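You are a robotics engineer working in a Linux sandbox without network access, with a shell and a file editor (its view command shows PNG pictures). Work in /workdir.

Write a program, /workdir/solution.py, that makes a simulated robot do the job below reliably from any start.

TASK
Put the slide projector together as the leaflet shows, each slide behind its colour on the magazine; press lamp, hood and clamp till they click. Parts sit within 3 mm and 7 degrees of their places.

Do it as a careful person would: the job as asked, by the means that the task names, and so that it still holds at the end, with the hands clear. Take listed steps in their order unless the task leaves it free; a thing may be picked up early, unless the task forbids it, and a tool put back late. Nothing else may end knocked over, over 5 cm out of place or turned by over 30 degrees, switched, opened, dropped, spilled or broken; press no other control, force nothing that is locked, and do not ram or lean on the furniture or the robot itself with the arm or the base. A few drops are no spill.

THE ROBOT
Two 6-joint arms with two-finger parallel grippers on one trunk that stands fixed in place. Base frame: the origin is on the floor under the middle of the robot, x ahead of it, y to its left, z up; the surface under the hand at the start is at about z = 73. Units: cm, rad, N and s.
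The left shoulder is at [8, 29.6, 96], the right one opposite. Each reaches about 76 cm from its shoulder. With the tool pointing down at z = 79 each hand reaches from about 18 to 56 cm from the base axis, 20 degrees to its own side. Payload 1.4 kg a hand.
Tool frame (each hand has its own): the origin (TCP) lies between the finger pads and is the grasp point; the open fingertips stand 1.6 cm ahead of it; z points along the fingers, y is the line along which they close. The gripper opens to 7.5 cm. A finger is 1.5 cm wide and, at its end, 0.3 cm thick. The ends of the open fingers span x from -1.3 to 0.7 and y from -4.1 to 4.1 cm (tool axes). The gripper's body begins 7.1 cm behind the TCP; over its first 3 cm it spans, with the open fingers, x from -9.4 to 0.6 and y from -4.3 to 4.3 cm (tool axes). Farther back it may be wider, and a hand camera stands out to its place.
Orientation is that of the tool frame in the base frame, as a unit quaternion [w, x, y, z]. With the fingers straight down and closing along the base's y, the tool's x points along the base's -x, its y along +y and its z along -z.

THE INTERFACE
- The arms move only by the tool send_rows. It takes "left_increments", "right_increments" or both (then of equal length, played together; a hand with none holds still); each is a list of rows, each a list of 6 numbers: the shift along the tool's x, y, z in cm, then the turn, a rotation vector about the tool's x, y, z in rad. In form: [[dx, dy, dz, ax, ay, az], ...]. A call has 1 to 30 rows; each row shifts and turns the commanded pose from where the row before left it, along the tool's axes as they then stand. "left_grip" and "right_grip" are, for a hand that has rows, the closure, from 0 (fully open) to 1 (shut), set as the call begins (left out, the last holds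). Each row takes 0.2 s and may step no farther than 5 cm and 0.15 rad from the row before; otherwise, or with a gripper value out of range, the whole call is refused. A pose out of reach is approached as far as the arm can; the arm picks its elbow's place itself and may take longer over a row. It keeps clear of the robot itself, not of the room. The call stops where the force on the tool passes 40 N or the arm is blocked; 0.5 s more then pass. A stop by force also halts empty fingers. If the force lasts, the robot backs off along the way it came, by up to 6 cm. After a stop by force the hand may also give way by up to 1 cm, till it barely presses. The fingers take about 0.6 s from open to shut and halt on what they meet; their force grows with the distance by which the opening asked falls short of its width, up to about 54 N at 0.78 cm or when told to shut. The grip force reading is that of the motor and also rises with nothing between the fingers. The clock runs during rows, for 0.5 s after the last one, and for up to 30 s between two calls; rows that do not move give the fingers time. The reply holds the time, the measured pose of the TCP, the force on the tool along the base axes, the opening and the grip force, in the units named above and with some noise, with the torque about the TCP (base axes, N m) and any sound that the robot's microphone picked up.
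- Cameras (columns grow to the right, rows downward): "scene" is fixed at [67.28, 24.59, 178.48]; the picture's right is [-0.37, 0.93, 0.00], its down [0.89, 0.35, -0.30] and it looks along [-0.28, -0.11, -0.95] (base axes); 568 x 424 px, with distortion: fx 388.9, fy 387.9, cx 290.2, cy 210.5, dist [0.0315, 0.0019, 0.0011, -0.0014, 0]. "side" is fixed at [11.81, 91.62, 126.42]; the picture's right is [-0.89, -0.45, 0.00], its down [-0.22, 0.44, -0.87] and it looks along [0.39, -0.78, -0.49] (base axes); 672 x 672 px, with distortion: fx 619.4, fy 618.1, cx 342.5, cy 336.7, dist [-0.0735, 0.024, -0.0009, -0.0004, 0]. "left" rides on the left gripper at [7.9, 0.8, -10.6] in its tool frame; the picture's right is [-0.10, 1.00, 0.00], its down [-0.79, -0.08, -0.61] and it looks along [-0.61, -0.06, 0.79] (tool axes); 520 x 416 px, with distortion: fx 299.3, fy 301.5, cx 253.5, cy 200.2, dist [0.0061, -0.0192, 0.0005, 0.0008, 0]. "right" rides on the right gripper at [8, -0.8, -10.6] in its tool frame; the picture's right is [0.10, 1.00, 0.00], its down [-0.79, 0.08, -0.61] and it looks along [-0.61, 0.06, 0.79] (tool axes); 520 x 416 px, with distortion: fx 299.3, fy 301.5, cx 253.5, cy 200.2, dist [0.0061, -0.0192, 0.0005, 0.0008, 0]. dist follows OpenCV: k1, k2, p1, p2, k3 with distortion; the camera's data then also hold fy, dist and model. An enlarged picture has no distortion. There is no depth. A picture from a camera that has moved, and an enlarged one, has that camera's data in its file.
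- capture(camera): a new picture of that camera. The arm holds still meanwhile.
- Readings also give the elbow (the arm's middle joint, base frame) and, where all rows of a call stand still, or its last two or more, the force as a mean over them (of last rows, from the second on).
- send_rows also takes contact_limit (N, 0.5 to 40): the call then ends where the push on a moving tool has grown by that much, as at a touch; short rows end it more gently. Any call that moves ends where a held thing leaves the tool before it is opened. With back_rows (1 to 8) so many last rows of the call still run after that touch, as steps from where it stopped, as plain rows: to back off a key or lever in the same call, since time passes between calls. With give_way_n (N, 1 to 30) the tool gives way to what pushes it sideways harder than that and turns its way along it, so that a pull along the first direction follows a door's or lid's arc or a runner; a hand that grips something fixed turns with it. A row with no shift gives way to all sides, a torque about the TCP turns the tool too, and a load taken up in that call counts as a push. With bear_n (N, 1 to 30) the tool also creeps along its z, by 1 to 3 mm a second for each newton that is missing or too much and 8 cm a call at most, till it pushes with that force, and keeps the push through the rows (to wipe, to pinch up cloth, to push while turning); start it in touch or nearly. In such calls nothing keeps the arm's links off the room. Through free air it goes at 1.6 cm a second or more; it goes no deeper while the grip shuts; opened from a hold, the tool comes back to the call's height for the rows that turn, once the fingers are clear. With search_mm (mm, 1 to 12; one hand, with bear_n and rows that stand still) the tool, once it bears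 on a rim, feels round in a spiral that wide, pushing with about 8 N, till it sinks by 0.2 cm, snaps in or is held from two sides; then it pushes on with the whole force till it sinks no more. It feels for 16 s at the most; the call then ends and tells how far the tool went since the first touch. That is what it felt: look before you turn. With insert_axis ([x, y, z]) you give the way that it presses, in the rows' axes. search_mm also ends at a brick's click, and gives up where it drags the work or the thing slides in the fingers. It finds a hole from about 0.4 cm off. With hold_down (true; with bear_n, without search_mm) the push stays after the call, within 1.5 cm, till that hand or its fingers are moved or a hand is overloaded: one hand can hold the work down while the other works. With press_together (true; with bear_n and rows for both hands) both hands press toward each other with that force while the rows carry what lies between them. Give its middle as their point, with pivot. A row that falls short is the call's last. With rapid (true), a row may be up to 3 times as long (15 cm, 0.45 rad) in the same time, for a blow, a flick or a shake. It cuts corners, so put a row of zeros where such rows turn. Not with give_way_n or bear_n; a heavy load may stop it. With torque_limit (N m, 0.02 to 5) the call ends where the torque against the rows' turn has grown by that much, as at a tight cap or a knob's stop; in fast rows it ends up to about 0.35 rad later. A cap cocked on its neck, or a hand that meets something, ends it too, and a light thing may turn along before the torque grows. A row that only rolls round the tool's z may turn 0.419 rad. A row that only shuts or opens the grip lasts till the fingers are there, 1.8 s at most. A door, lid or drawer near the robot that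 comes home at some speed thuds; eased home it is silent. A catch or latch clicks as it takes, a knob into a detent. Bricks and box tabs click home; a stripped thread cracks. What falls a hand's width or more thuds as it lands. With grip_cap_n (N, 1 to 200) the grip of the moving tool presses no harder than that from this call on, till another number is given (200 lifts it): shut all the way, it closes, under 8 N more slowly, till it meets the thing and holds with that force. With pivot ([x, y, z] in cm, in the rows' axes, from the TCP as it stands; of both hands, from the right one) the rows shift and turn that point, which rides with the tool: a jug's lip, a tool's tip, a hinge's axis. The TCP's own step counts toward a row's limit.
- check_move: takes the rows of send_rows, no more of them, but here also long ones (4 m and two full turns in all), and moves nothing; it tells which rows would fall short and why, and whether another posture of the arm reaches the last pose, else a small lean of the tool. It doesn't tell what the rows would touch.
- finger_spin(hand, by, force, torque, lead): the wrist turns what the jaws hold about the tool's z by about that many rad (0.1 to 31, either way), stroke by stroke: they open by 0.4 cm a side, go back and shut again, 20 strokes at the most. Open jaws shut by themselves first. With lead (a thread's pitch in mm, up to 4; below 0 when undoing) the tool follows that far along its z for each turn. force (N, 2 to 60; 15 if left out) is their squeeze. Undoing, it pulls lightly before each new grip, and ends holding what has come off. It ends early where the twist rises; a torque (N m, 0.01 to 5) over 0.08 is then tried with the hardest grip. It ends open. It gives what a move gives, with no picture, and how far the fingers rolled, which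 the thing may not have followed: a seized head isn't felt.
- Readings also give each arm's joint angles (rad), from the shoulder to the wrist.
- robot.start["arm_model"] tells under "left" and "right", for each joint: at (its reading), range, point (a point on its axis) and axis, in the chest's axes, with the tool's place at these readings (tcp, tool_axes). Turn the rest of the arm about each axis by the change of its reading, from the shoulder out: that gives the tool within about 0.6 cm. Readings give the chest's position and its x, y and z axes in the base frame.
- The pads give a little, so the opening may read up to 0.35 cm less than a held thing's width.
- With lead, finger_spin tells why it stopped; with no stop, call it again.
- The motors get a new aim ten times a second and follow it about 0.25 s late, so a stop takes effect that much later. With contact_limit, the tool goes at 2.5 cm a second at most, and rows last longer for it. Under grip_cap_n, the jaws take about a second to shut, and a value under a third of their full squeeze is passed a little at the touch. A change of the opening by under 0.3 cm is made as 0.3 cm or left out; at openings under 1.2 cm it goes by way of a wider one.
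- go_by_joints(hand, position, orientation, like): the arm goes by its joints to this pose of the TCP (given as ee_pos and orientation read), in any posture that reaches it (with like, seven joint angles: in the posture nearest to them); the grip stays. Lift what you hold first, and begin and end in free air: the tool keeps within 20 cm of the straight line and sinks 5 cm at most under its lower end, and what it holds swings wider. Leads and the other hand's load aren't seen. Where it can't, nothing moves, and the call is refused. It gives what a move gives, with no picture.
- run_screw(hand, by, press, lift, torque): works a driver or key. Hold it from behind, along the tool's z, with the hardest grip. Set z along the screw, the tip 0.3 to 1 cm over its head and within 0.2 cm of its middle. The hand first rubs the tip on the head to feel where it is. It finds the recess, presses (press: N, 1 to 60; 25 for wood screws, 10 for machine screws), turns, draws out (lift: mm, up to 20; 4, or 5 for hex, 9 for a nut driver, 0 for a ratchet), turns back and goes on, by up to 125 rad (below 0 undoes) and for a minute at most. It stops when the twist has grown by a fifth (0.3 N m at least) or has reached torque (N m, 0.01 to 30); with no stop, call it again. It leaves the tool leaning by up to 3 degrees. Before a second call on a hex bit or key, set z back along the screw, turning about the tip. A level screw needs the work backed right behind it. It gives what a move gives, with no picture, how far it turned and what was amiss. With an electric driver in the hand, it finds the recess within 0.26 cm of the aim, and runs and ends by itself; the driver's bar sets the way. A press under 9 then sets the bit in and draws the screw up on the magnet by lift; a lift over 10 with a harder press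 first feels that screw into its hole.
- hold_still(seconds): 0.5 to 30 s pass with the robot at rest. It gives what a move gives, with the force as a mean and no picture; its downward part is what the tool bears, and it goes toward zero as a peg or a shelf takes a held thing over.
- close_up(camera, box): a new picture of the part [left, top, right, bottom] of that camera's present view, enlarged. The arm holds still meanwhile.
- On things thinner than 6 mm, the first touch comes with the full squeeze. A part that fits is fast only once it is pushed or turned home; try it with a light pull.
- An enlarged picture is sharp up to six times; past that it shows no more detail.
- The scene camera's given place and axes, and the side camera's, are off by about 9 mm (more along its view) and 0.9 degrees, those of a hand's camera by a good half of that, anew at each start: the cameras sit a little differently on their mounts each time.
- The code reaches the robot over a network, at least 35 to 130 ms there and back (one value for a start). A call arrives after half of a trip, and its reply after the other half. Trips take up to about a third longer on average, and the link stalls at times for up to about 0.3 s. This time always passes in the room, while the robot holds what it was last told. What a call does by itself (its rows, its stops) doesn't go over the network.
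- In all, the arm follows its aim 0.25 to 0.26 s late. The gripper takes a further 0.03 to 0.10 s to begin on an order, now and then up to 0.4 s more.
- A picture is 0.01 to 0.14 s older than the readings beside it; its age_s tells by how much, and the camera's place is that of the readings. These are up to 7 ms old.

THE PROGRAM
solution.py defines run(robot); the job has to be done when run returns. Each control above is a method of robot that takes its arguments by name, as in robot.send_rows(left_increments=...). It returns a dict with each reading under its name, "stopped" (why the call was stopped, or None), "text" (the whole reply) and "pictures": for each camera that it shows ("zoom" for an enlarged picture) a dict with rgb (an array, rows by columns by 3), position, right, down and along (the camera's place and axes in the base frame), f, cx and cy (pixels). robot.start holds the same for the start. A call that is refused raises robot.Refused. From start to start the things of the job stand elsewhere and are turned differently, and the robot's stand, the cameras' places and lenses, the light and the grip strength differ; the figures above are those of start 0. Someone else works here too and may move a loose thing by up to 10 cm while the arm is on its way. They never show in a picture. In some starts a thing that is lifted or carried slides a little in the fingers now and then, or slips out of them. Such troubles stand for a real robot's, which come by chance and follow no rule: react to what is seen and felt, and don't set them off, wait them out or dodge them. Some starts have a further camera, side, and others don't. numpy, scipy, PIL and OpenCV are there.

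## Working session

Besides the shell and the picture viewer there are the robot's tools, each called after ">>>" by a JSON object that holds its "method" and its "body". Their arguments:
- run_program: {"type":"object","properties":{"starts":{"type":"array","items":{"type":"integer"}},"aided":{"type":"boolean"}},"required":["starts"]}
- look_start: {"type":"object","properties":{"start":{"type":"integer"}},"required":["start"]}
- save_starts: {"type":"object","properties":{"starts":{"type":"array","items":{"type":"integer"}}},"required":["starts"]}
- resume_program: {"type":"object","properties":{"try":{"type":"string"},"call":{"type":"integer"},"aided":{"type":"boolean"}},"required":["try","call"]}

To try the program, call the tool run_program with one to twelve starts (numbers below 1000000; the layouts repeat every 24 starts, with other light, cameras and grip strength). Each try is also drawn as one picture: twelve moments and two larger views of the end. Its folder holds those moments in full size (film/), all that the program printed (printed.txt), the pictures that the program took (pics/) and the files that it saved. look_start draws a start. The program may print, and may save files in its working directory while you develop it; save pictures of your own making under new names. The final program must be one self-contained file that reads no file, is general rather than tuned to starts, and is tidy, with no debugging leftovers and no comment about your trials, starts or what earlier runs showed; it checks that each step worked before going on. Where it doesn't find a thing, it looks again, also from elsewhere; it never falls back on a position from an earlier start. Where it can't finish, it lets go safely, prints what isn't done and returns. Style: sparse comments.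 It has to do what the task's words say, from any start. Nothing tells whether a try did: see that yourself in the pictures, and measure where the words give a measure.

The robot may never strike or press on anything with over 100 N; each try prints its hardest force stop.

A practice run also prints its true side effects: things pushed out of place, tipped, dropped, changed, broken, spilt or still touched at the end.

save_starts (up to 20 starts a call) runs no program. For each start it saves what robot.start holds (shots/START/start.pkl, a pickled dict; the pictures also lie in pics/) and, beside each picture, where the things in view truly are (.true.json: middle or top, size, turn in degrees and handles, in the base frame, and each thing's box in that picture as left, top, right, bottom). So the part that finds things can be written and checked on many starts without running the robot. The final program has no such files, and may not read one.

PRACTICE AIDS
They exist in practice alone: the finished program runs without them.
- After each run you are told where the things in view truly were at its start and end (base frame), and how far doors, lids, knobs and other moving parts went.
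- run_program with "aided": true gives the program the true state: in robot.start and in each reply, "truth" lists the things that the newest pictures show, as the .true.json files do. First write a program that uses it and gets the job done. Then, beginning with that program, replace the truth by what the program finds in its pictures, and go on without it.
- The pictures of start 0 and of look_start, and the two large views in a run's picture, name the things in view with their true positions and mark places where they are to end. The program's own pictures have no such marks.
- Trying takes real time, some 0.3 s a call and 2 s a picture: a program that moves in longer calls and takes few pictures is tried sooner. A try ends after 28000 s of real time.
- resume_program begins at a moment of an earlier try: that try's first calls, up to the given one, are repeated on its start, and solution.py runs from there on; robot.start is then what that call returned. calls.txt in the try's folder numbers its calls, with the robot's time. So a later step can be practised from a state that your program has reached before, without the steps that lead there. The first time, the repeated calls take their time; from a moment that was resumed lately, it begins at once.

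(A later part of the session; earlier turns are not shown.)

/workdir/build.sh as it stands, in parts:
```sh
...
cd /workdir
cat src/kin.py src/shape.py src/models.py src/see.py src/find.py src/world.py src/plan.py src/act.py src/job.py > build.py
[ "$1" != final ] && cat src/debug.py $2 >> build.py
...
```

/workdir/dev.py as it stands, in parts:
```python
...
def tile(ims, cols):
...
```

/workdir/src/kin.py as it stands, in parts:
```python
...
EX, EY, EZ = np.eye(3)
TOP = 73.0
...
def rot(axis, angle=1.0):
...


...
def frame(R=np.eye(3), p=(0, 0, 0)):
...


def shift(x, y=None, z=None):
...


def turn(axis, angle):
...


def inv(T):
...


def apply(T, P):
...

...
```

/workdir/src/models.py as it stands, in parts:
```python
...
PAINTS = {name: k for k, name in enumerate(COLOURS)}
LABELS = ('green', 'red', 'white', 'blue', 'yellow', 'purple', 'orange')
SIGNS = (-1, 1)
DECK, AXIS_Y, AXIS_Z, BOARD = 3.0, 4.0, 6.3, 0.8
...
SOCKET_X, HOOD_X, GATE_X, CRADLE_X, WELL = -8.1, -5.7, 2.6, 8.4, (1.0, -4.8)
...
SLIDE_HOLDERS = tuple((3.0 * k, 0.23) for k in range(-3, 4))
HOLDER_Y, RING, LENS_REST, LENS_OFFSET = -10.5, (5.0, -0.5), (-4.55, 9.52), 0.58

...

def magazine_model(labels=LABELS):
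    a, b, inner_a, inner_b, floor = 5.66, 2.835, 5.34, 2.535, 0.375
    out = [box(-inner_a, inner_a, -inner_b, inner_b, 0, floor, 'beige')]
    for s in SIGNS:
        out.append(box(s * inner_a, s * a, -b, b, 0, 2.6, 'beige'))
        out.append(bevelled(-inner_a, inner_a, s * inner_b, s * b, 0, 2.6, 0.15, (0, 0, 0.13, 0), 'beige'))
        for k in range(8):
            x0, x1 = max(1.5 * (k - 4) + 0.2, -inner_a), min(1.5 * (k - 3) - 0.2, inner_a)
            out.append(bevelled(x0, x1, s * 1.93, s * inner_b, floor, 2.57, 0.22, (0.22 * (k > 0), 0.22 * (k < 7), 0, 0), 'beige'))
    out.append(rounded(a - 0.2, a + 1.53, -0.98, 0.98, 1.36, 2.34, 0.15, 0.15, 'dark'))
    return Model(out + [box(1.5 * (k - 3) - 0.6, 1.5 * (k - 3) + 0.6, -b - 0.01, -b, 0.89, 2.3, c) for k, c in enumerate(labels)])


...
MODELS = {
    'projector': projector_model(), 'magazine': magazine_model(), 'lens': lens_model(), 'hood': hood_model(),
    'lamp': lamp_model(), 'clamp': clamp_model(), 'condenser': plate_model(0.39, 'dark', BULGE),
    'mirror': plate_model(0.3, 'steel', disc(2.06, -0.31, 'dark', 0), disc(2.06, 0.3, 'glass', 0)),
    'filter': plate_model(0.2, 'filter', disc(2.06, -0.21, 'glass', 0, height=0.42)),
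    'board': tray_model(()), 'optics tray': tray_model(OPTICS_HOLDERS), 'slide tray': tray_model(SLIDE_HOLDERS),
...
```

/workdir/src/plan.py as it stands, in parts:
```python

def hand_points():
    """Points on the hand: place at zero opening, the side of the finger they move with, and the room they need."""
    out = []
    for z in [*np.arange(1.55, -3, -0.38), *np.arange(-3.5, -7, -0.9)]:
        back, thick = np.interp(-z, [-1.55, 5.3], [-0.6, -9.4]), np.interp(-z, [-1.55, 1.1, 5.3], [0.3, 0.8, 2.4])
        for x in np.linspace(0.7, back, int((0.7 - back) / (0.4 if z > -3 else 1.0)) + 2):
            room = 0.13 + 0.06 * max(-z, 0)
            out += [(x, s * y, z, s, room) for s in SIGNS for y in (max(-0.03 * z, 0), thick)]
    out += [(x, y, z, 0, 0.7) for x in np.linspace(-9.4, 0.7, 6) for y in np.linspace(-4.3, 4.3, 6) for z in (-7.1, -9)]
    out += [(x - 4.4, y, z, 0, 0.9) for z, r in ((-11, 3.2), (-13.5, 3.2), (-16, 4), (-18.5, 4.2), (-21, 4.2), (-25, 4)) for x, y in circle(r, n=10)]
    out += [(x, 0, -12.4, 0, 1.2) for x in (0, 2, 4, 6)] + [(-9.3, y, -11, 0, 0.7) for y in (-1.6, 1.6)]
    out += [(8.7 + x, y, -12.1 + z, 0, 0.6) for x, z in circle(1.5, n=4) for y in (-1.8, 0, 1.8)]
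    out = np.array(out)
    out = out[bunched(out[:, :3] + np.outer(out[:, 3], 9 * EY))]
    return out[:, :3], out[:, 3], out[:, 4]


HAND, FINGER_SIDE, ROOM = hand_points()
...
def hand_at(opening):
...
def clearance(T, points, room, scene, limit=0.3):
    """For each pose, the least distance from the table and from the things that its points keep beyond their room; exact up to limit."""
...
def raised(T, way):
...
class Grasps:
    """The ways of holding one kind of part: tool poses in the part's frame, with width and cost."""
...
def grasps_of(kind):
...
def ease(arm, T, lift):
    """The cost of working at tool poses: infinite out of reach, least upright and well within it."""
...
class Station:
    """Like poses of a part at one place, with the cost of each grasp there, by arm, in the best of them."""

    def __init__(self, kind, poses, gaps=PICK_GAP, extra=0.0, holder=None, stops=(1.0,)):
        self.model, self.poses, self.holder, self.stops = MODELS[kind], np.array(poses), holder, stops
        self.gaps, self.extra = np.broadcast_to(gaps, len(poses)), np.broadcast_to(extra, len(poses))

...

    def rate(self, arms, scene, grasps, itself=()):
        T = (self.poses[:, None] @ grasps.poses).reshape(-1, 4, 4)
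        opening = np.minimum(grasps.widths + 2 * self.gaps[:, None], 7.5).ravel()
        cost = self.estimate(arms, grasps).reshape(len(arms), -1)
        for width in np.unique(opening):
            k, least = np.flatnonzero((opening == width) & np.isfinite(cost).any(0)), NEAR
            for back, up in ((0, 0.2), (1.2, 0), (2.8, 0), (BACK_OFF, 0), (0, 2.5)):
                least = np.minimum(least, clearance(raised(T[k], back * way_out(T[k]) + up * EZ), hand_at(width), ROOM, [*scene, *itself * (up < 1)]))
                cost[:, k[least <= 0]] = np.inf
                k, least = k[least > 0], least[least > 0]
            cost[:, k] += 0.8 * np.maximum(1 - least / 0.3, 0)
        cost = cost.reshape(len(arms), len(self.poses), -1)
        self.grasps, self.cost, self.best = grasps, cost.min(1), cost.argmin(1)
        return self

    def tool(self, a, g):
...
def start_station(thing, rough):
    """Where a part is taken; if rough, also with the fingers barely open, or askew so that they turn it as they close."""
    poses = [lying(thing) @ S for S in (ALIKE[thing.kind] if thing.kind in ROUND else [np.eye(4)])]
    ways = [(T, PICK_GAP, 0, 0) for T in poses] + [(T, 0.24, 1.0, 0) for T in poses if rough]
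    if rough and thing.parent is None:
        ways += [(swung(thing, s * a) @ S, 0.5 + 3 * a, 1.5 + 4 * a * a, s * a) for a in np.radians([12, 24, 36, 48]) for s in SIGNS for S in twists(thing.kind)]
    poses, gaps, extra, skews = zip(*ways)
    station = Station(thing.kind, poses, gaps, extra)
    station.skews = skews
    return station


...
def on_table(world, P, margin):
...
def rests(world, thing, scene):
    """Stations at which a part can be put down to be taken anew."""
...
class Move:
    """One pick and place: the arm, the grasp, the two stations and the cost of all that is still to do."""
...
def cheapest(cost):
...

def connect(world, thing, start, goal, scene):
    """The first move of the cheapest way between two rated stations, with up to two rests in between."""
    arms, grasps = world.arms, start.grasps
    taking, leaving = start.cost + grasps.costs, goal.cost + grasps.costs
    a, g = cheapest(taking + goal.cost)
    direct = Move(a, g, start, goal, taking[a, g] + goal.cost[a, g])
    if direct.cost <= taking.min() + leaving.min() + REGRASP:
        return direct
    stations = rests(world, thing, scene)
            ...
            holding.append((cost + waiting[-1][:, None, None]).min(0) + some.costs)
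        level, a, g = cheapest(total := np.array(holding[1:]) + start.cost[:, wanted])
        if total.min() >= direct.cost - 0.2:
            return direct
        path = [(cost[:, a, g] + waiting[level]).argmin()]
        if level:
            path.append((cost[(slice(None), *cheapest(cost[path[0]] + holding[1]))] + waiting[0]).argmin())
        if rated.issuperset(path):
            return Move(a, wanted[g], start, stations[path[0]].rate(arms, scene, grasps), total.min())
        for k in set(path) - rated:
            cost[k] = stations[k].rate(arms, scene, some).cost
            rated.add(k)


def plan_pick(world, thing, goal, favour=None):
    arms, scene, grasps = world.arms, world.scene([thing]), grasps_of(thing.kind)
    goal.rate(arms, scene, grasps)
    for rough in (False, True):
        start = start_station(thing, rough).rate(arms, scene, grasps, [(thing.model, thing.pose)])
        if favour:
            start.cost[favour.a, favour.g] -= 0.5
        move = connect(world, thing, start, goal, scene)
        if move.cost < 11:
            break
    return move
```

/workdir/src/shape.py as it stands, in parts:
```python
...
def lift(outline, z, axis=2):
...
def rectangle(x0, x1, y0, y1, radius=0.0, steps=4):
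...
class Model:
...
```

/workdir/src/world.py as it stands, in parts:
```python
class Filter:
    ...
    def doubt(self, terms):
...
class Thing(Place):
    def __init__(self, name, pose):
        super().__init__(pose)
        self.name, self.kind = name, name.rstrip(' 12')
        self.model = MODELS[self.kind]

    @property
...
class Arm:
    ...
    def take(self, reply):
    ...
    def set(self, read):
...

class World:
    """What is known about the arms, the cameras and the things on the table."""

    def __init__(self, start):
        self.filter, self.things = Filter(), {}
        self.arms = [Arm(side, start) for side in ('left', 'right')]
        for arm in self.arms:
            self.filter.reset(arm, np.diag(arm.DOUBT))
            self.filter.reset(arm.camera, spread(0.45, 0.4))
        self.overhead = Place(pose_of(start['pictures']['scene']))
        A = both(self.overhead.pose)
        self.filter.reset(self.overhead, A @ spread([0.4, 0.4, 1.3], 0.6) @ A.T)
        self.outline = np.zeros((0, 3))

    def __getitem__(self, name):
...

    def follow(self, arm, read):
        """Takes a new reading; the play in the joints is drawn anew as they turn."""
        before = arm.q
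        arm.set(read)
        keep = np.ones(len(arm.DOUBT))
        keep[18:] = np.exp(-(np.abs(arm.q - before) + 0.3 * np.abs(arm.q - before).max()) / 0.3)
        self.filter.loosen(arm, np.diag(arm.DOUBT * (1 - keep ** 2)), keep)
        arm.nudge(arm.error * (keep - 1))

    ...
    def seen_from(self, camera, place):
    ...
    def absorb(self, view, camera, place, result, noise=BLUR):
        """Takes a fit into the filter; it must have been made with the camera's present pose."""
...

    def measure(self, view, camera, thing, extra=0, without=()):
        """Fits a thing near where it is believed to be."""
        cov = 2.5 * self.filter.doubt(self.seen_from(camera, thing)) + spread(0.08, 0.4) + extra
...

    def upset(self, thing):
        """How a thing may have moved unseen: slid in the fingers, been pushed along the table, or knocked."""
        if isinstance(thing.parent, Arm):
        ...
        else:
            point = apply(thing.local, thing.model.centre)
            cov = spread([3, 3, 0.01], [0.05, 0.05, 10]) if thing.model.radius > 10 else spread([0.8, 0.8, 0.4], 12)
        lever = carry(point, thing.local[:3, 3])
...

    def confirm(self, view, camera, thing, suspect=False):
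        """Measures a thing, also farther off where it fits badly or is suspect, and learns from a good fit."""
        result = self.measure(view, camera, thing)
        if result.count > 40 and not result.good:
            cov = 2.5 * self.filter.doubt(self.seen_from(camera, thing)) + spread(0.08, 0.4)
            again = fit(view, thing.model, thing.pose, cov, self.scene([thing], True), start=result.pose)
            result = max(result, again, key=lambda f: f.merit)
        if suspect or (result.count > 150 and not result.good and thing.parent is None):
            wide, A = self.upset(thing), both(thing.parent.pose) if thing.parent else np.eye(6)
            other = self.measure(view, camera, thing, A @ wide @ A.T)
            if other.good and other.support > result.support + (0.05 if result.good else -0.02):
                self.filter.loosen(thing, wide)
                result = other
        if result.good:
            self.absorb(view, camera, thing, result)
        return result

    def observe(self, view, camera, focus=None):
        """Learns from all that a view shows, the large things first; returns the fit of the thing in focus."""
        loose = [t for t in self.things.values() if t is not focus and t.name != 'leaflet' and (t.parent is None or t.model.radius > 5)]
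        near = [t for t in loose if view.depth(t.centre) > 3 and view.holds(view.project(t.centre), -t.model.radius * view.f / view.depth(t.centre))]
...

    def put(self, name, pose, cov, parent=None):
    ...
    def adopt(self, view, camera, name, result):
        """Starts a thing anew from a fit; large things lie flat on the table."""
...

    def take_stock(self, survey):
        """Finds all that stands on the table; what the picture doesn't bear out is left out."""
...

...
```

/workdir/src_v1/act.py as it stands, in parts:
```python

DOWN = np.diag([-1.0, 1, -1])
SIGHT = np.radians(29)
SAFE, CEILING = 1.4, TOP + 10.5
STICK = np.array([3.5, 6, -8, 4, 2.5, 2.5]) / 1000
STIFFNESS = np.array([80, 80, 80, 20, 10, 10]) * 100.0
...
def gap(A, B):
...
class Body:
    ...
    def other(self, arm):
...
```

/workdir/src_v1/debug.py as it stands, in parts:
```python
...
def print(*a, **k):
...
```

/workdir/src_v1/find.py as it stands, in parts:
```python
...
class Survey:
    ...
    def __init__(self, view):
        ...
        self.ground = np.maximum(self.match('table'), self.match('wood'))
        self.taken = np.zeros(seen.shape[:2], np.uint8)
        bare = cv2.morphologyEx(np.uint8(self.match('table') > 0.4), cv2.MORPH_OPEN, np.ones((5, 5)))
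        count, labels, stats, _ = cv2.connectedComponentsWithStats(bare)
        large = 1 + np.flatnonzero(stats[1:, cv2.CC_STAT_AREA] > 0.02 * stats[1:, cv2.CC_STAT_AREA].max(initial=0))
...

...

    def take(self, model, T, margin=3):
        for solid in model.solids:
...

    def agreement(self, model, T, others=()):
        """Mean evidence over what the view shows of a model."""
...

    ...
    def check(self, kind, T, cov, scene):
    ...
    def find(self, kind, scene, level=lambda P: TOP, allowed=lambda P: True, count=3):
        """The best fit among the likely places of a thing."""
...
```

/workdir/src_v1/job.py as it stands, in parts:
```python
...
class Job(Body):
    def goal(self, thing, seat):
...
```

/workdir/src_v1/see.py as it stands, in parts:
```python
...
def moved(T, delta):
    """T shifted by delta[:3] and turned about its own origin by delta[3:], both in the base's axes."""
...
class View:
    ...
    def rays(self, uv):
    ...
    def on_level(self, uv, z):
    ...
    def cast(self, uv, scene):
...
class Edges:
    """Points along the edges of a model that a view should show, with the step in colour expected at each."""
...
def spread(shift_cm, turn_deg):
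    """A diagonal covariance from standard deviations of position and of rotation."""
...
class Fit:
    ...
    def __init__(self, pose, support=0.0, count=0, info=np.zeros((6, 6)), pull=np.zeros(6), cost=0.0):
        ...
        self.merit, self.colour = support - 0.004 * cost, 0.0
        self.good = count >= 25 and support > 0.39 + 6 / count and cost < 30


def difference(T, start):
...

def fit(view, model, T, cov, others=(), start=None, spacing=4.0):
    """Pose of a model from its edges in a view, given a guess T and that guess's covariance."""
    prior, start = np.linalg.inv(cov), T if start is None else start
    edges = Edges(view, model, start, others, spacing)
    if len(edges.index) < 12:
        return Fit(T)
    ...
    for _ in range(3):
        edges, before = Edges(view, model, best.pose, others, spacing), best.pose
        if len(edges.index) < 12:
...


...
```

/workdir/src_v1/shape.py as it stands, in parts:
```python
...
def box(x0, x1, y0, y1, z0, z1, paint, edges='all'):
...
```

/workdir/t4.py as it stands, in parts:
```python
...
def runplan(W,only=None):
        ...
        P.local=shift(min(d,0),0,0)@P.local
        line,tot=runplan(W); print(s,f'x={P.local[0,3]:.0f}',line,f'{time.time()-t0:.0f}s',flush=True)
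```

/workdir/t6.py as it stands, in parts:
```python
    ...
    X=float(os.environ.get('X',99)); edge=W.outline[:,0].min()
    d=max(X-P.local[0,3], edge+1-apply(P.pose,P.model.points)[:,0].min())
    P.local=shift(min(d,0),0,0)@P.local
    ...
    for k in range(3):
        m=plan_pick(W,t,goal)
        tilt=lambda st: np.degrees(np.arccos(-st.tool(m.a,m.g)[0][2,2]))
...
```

```bash
cd /workdir && python - <<'EOF'
def sub(path, old, new, count=1):
    s=open(path).read()
    assert old in s, (path, old[:60])
    open(path,'w').write(s.replace(old,new) if count==0 else s.replace(old,new,count))
def cut(path, a, b, new):
    s=open(path).read(); i=s.index(a); j=s.index(b,i) if b else len(s)
    open(path,'w').write(s[:i]+new+s[j:])

# ---- models
sub('src/models.py',"def magazine_model(labels=LABELS):","def magazine_model():")
sub('src/models.py',"return Model(out + [box(1.5 * (k - 3) - 0.6, 1.5 * (k - 3) + 0.6, -b - 0.01, -b, 0.89, 2.3, c) for k, c in enumerate(labels)])",
 "return Model(out + [box(x - 0.6, x + 0.6, -b - 0.01, -b, 0.89, 2.3, 'unknown') for x in SLIDE_SLOTS])")
sub('src/models.py',"HOLDER_Y, RING,","SLIDE_SLOTS = 1.5 * np.arange(-3, 4)\nHOLDER_Y, RING,")
sub('src/models.py',"LABELS = ('green', 'red', 'white', 'blue', 'yellow', 'purple', 'orange')","LABELS = ('red', 'orange', 'yellow', 'green', 'blue', 'purple', 'white')")

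# ---- see
sub('src/see.py',"        self.good = count >= 25 and support > 0.39 + 6 / count and cost < 30\n",
"        self.good = count >= 25 and support > 0.39 + 6 / count and cost < 30\n        self.fair = self.good or (count >= 25 and support > 0.31 + 5 / count and cost < 8)\n")
sub('src/see.py',"def fit(view, model, T, cov, others=(), start=None, spacing=4.0):","def fit(view, model, T, cov, others=(), riders=(), start=None, spacing=4.0):")
sub('src/see.py',"    edges = Edges(view, model, start, others, spacing)\n","    edges_at = lambda P: Edges(view, model, P, [*others, *((m, P @ local) for m, local in riders)], spacing)\n    edges = edges_at(start)\n")
sub('src/see.py',"edges, before = Edges(view, model, best.pose, others, spacing), best.pose","edges, before = edges_at(best.pose), best.pose")

# ---- find
cut('src/find.py',"    def take(self, model","    def agreement",'''    def take(self, model, T, but=-1):
        """Sets aside what a known thing covers, but for one of its solids."""
        _, which, solid, _, _ = cast(self.view.eye, self.rays.reshape(-1, 3), [(model, T)])
        covered = np.uint8((which == 0) & (solid != but)).reshape(self.rays.shape[:2])
        self.taken |= cv2.dilate(cv2.resize(covered, self.taken.shape[::-1], interpolation=cv2.INTER_NEAREST), np.ones((3, 3)))

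''')
sub('src/find.py',"        self.taken = np.zeros(seen.shape[:2], np.uint8)\n","        self.taken = np.zeros(seen.shape[:2], np.uint8)\n        self.rays = view.rays(np.stack(np.meshgrid(*[np.linspace(0.5, n - 1.5, n // 2) for n in view.size]), -1))\n")

# ---- world
sub('src/world.py',"        self.model = MODELS[self.kind]\n","        self.model, self.seen = MODELS[self.kind], 0\n")
sub('src/world.py',"        self.outline = np.zeros((0, 3))\n","        self.outline, self.looks = np.zeros((0, 3)), 0\n")
sub('src/world.py',"    def follow(self, arm, read):",'''    def riders(self, place):
        return [r for t in self.things.values() if t.parent is place for r in (t, *self.riders(t))]

    def follow(self, arm, read):''')
cut('src/world.py',"    def measure(self","    def upset",'''    def measure(self, view, camera, thing, extra=0, start=None):
        """Fits a thing near where it is believed to be."""
        cov, riders = 2.5 * self.filter.doubt(self.seen_from(camera, thing)) + spread(0.08, 0.4) + extra, self.riders(thing)
        return fit(view, thing.model, thing.pose, cov, self.scene([thing, *riders], True), [(t.model, inv(thing.pose) @ t.pose) for t in riders], start)

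''')
sub('src/world.py',"spread([3, 3, 0.01], [0.05, 0.05, 10])","spread([3.5, 3.5, 0.01], [0.05, 0.05, 10])")
cut('src/world.py',"        if result.count > 40 and not result.good:","        if suspect or",'''        if result.count > 40 and not result.good:
            result = max(result, self.measure(view, camera, thing, start=result.pose), key=lambda f: f.merit)
''')
sub('src/world.py',"if other.good and other.support > result.support + (0.05 if result.good else -0.02):","if other.good and other.support > result.support + (0.05 if result.fair else -0.02):")
sub('src/world.py','''        if result.good:
            self.absorb(view, camera, thing, result)
        return result
''','''        if result.good or (result.fair and suspect):
            self.absorb(view, camera, thing, result)
            thing.seen = self.looks
        return result
''')
sub('src/world.py',"        loose = [t for t","        self.looks += 1\n        loose = [t for t")
cut('src/world.py',"    def take_stock",None,'''    def discover(self, survey, camera, name, least=0.3):
        """Looks for a thing all over a view, and starts it anew where it is found."""
        large, thing = MODELS[name.rstrip(' 12')].radius > 10, self.things.get(name)
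        scene = self.scene([thing, *self.riders(thing)] if thing else [], True)
        result = survey.find(name.rstrip(' 12'), scene, (lambda P: TOP) if large else self.level, in_range, 2 if large else 4)
        if result.merit > least:
            thing = self.adopt(survey.view, camera, name, result)
            survey.take(thing.model, thing.pose)
        return result.merit > least

    def find_trays(self, survey):
        """Finds the two trays and what stands in their holders."""
        view = survey.view
        first = survey.find('board', self.scene(), allowed=in_range).pose
        second = survey.find('board', self.scene(), allowed=lambda P: in_range(P) and np.linalg.norm(P - first[:3, 3]) > 25).pose
        ways = [[T, T @ turn(EZ, np.pi)] for T in (first, second)]
        holder = lambda T, x: T @ shift(x, HOLDER_Y, BOARD + 2.5)
        colours = lambda T: np.array([[survey.agreement(MODELS[c], holder(T, x)) for c in LABELS] for x, _ in SLIDE_HOLDERS])
        k, slides = max(((k, T) for k in (0, 1) for T in ways[k]), key=lambda way: colours(way[1]).max(1).sum())
        optics = max(ways[1 - k], key=lambda T: sum(survey.check(name, holder(T, x), spread(0.2, 2), self.scene()).merit
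                                                    for name, x in (('mirror', -7.5), ('filter', 7.5))))
        for name, T in (('slide tray', inv(view.pose) @ slides), ('optics tray', inv(view.pose) @ optics)):
            result = survey.check(name, view.pose @ T, spread([0.3, 0.3, 0.7], 1), self.scene())
            if result.merit > 0.3:
                self.adopt(view, self.overhead, name, result)
        held, around = [], self.scene()
        if 'optics tray' in self.things:
            held += [(name, holder(self['optics tray'].pose, x), 'optics tray', 0.15) for name, x in (('mirror', -7.5), ('filter', 7.5))]
        if 'slide tray' in self.things:
            T = self['slide tray'].pose
            held += [(LABELS[c], holder(T, SLIDE_HOLDERS[h][0]), 'slide tray', 0.15) for h, c in zip(*linear_sum_assignment(-colours(T)))]
            held.append(('lens', T @ shift(LENS_REST[0] + LENS_OFFSET, LENS_REST[1], 3.31), 'slide tray', 0.5))
        for name, T, tray, least in held:
            if survey.check(name, T, spread(0.08, 1), around + [(MODELS[n], P) for n, P, _, _ in held if n != name]).merit > least:
                survey.take(self.put(name, T, spread([0.06, 0.06, 0.03], [1.5, 1.5, 1]), self[tray]).model, T)

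    def take_stock(self, survey, fitted=()):
        """Checks what is known against a view from overhead, and looks for all that is missing or has moved."""
        view, merits = survey.view, {}
        self.looks += 1
        for thing in sorted(self.things.values(), key=lambda t: -t.model.radius):
            if thing.model.radius > 10:
                merits[thing.name] = float(thing.name == 'leaflet' or self.confirm(view, self.overhead, thing, True).good)
            elif thing.name not in fitted and not isinstance(thing.parent, Arm):
                merits[thing.name] = survey.check(thing.kind, thing.pose, spread(0.15, 2), self.scene([thing], True)).merit + 0.2 * bool(thing.parent)
            if 'tray' not in thing.name and merits.get(thing.name, 1) > 0.35:
                survey.take(thing.model, thing.pose, 0 if thing.name == 'projector' else -1)
        if not merits.get('projector'):
            self.discover(survey, self.overhead, 'projector')
        if not any('tray' in name for name in self.things):
            self.find_trays(survey)
        for name in ('leaflet', 'hood', 'magazine', 'lens', 'clamp', 'lamp', 'condenser 1', 'condenser 2', 'mirror', 'filter', *LABELS):
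            if name not in self.things or merits.get(name, 1) <= 0.35:
                self.discover(survey, self.overhead, name, 0.45 if name in self.things else 0.3)
        if not len(self.outline):
            self.outline = view.on_level(survey.outline, TOP)
''')
sub('src/world.py',"class World:",'''def in_range(P):
    return 15 < P[0] < 105 and abs(P[1]) < 80


class World:''')

# ---- plan
sub('src/plan.py',"    def rate(self, arms, scene, grasps, itself=()):","    def rate(self, arms, scene, grasps, itself=(), leeway=0.0):")
sub('src/plan.py',"hand_at(width), ROOM, [*scene","hand_at(width), ROOM - leeway, [*scene")
sub('src/plan.py',"def connect(world, thing, start, goal, scene):","def connect(world, thing, start, goal, scene, leeway=0.0):")
sub('src/plan.py',"stations[path[0]].rate(arms, scene, grasps), total.min())","stations[path[0]].rate(arms, scene, grasps, (), leeway), total.min())")
sub('src/plan.py',"stations[k].rate(arms, scene, some).cost","stations[k].rate(arms, scene, some, (), leeway).cost")
cut('src/plan.py',"def plan_pick(",None,'''def plan_pick(world, thing, goal, bias):
    """How to take a part on its way to a goal; bias gives extra costs by arm and grasp."""
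    arms, scene, grasps = world.arms, world.scene([thing]), grasps_of(thing.kind)
    goal.rate(arms, scene, grasps)
    for rough in (False, True):
        start = start_station(thing, rough).rate(arms, scene, grasps, [(thing.model, thing.pose)])
        start.cost += bias
        move = connect(world, thing, start, goal, scene)
        if move.cost < 11:
            break
    return move


def plan_place(world, thing, goal, firm):
    """Where to put a part as it now lies in the hand: at the goal only if the hold is firm, else wherever it can rest."""
    arm, scene, known = thing.parent, world.scene([thing]), grasps_of(thing.kind)
    a, held = world.arms.index(arm), Grasps([inv(thing.local)], [arm.width], [0])
    grasps = Grasps(*[np.concatenate([getattr(g, k) for g in (held, known)]) for k in ('poses', 'widths', 'costs')])
    start = Station(thing.kind, [thing.pose])
    start.grasps, start.cost = grasps, np.full((2, len(grasps.poses)), np.inf)
    start.cost[a, 0] = 0
    goal.rate(world.arms, scene, grasps, (), 0.1).cost[:, 0] += 0 if firm else np.inf
    move = connect(world, thing, start, goal, scene, 0.1)
    if np.isfinite(move.cost):
        return move
    moves = [Move(a, 0, start, s, s.rate(world.arms, scene, held, (), 0.2).cost[a, 0]) for s in rests(world, thing, scene)]
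    return min([move, *moves], key=lambda m: m.cost)


# Where the hands must get to on the projector: the line along which they close, their points, and their most lean.
WORK = {'mirror': (EX, [(-11, 4, 9), (-0.6, 4, 9)], 40), 'hood': (EY, [(HOOD_X, 4, 12), (HOOD_X, 4, 19)], 24),
        'clamp': (EY, [(CRADLE_X, 4, 8), (CRADLE_X, 4, 12)], 40), 'magazine': (EY, [(*WELL, 6)], 32),
        'slides': (EX, [(-3.5, WELL[1], 9), (5.5, WELL[1], 9)], 40)}


def plan_pull(world, left):
    """The way along the table that would bring the projector within easier reach, if one is worth it."""
    projector = world['projector']
    steps = np.array([(-x, y, 0) for x in np.arange(0, 22.0) for y in np.arange(-10, 11, 2.0)])
    poses = raised(np.tile(projector.pose, (len(steps), 1, 1)), steps)
    cost = 0.05 * np.linalg.norm(steps, axis=1) + 0.9 * steps.any(1)
    for name in set(WORK) & {'slides' if n in LABELS else n for n in left}:
        axis, points, most = WORK[name]
        part = world.things.get(left[-1] if name == 'slides' else name, projector)
        turns = [rot(axis, a) @ rot(EZ, np.pi * (k + axis[0] / 2)) @ DOWN for a in np.radians(np.arange(-most, most + 1, 8)) for k in (0, 1)]
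        T = poses[:, None, None] @ np.array([[frame(R, P) for P in points] for R in turns])
        strains = [ease(arm, T.reshape(-1, 4, 4), 3).reshape(T.shape[:3]).max(2).min(1) + 1.5 * (gap(arm.kin.base, part.centre) > 62) for arm in world.arms]
        cost += np.minimum(np.min(strains, 0) - 1.5 * all(gap(arm.kin.base, part.centre) > 62 for arm in world.arms), 4)
    rim = np.concatenate([np.linspace(a, b, 30) for a, b in zip(rectangle(-13.2, 13.2, -8.5, 8.5), np.roll(rectangle(-13.2, 13.2, -8.5, 8.5), 1, 0))])
    rim, scene = np.vstack([lift(rim, 0.6), lift(rim, 2.4)]), world.scene([projector, *world.riders(projector)])
    for k in np.argsort(cost):
        if not steps[k].any():
            return None
        room = clearance(raised(np.tile(projector.pose, (20, 1, 1)), np.outer(np.linspace(0, 1, 20), steps[k])), rim + 0.5 * EZ * (rim[:, 2:] < 1), 0, scene, 1.0)
        if room.min() > min(room[0] - 0.1, 0.8) > -0.05 and all(on_table(world, P, 0) for P in apply(poses[k], rim[::10])):
            return steps[k]
''')
EOF
grep -n "def gap" -A3 src/act.py
```

```text
73:def gap(A, B):
74-    return np.linalg.norm(A.reshape(-1, 1, 3) - B.reshape(-1, 3), axis=-1).min()
75-
76-
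```

```bash
cd /workdir && cat > ed.py <<'EOF'
def sub(path, old, new, count=1):
    s=open(path).read()
    assert old in s, (path, old[:60])
    open(path,'w').write(s.replace(old,new) if count==0 else s.replace(old,new,count))
def cut(path, a, b, new):
    s=open(path).read(); i=s.index(a); j=s.index(b,i) if b else len(s)
    open(path,'w').write(s[:i]+new+s[j:])
EOF
python - <<'EOF'
from ed import *
cut('src/plan.py',"# Where the hands must get to",None,'''# Where the hands work on the projector: the line along which they close, their points, and their most lean.
WORK = {'filter': (EX, [(-11, AXIS_Y, 9), (-0.6, AXIS_Y, 9)], 40), 'hood': (EY, [(HOOD_X, AXIS_Y, 12), (HOOD_X, AXIS_Y, 17)], 24),
        'clamp': (EY, [(CRADLE_X, AXIS_Y, 8), (CRADLE_X, AXIS_Y, 10)], 40), 'magazine': (EY, [(*WELL, 6)], 32),
        'red': (EX, [(-3.5, WELL[1], 9), (5.5, WELL[1], 9)], 40)}


def plan_pull(world, done):
    """The way along the table that would bring the projector within easier reach, if one is worth it."""
    projector = world['projector']
    steps = np.array([(-x, y, 0) for x in np.arange(0, 22.0) for y in np.arange(-10, 11, 2.0)])
    along = lambda ways: raised(np.tile(projector.pose, (len(ways), 1, 1)), ways)
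    cost = 0.05 * np.linalg.norm(steps, axis=1) + 0.7 * steps.any(1)
    for name in set(WORK) - set(done):
        axis, points, most = WORK[name]
        turns = [rot(axis, a) @ rot(EZ, np.pi * (k + axis[0] / 2)) @ DOWN for a in np.radians(np.arange(-most, most + 1, 8)) for k in (0, 1)]
        T = along(steps)[:, None, None] @ np.array([[frame(R, P) for P in points] for R in turns])
        strains = np.array([ease(arm, T.reshape(-1, 4, 4), 3).reshape(T.shape[:3]).max(2).min(1) for arm in world.arms])
        strains[np.argmax([np.linalg.norm(arm.kin.base - world.things.get(name, projector).centre) for arm in world.arms])] += 1.2
        cost += np.minimum(strains.min(0), 4)
    corners, scene = rectangle(-13.2, 13.2, -8.5, 8.5), world.scene([projector, *world.riders(projector)])
    rim = np.vstack([lift(np.linspace(a, b, 36), z) for a, b in zip(corners, np.roll(corners, 1, 0)) for z in (0.6, 2.4)])
    for step in steps[np.argsort(cost)]:
        if not step.any():
            return None
        path = along(np.outer(np.linspace(0, 1, 20), step))
        room = clearance(path, rim, 0, scene, 0.55)
        if room.min() > room[0] - 0.12 and room[5:].min() > 0.05 and all(on_table(world, P, 0.5) for P in apply(path[-1], lift(corners, 0))):
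            return step


def plan_haul(world, step, bias):
    """How to hold the projector for a pull."""
    projector, grasps = world['projector'], grasps_of('projector')
    start = Station('projector', [projector.pose]).rate(world.arms, world.scene([projector]), grasps, [(projector.model, projector.pose)])
    end = Station('projector', [raised(projector.pose, step)]).rate(world.arms, world.scene([projector, *world.riders(projector)]), grasps)
    cost = start.cost + end.cost + grasps.costs + bias
    return Move(*cheapest(cost), start, end, cost.min())
''')
sub('src/plan.py',"def hand_points():","DOWN = np.diag([-1.0, 1, -1])\n\n\ndef hand_points():")
sub('src/act.py',"DOWN = np.diag([-1.0, 1, -1])\n","")
sub('src/plan.py',"extra=0.0, holder=None, stops=(1.0,)):","extra=0.0, holder=None, stops=(1.0,), skews=0.0):")
sub('src/plan.py',"self.gaps, self.extra = np.broadcast_to(gaps, len(poses)), np.broadcast_to(extra, len(poses))","self.gaps, self.extra, self.skews = [np.broadcast_to(x, len(poses)) for x in (gaps, extra, skews)]")
sub('src/plan.py',"""    station = Station(thing.kind, poses, gaps, extra)
    station.skews = skews
    return station
""","    return Station(thing.kind, poses, gaps, extra, skews=skews)\n")
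sub('t4.py',"m=plan_pick(W,t,goal)","m=plan_pick(W,t,goal,0)")
sub('t6.py',"m=plan_pick(W,t,goal)","m=plan_pick(W,t,goal,0)")
sub('t4.py',"""        line,tot=runplan(W); print(s,f'x={P.local[0,3]:.0f}',line,""","""        step=plan_pull(W,[]); txt=''
        if step is not None:
            h=plan_haul(W,step,0); txt=f"pull {step[:2]} {'LR'[h.a]} w={h.first.grasps.widths[h.g]} c={h.cost:.1f} tilt={np.degrees(np.arccos(-h.first.tool(h.a,h.g)[0][2,2])):.0f} |"
            if np.isfinite(h.cost): P.local=raised(P.local,step)
        line,tot=runplan(W); print(s,f'x={P.local[0,3]:.0f}',txt,line,""")
sub('t4.py',"d=max(X-P.local[0,3], edge","d=0*max(X-P.local[0,3], edge")
EOF
bash all24.sh t4.py
```

```text
0 x=40 pull [-11.  -2.] L w=6.4 c=0.4 tilt=22 |  lamp*4.9 clam*3.8 9s
1 x=40 pull [-9. -4.] L w=6.4 c=0.3 tilt=22 |  hood~3.2 clam*7.6 4s
2 x=47   lamp*3.7 4s
3 x=42 pull [-8.  0.] L w=6.4 c=0.4 tilt=23 |  clam*7.3 4s
4 x=46 pull [-8. -2.] L w=0.8 c=0.7 tilt=30 |  lamp*4.4 hood3.4 clam*8.6 5s
5 x=48 pull [-11.  -4.] L w=0.8 c=1.0 tilt=38 |  lamp*4.2 hood*~13.3 lens~3.2 clam*5.8 5s
6 x=50 pull [-5. -6.] L w=6.4 c=0.3 tilt=23 |  lamp*4.6 cond*4.2 clam*6.3 6s
7 x=51 pull [-5.  4.] L w=6.4 c=0.7 tilt=37 |  lens*6.4 clam*9.7 4s
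8 x=47   hood*3.8 3s
9 x=42 pull [-7. -6.] L w=6.4 c=0.3 tilt=14 |  clam*5.4 4s
10 x=43 pull [-8. -6.] L w=0.8 c=0.6 tilt=15 |  lamp*5.4 cond*4.5 clam*4.7 6s
11 x=44 pull [-7.  2.] L w=6.4 c=0.3 tilt=15 |  lamp*4.4 clam*5.2 4s
12 x=46   lamp*5.2 lens*4.2 9s
13 x=51 pull [-4. -2.] L w=6.4 c=0.6 tilt=37 |  lamp*4.8 lens*4.8 CLAM: 10s
14 x=49 pull [-5. -6.] L w=6.4 c=0.4 tilt=30 |  hood*4.4 lens*5.8 clam*9.8 4s
15 x=45   lamp*3.7 3s
16 x=46 pull [-4.  0.] R w=6.4 c=0.6 tilt=37 |  lamp*4.8 hood~7.2 4s
17 x=43 pull [-10.  -2.] L w=0.8 c=0.7 tilt=30 |  lamp*3.9 3s
18 x=43 pull [-11.  -2.] L w=0.8 c=0.6 tilt=22 |  cond*5.2 hood~6.9 lens*8.1 clam*8.2 8s
19 x=48   lamp*5.9 hood*4.1 clam*5.2 5s
20 x=51 pull [-4. -4.] R w=6.4 c=0.3 tilt=23 |  lamp*4.6 MIRR: cond*3.8 clam*7.8 11s
21 x=44 pull [-7.  0.] R w=6.4 c=0.6 tilt=38 |  lamp*6.1 hood~4.8 clam*9.0 5s
22 x=51 pull [-12.  -4.] L w=0.8 c=1.5 tilt=53 |  lamp*5.4 cond3.1 cond3.0 hood3.4 LENS:s 3s
23 x=49 pull [-6.  4.] L w=6.4 c=0.3 tilt=22 |  hood~5.7 lens3.4 clam*11.2 maga*3.8 7s
```

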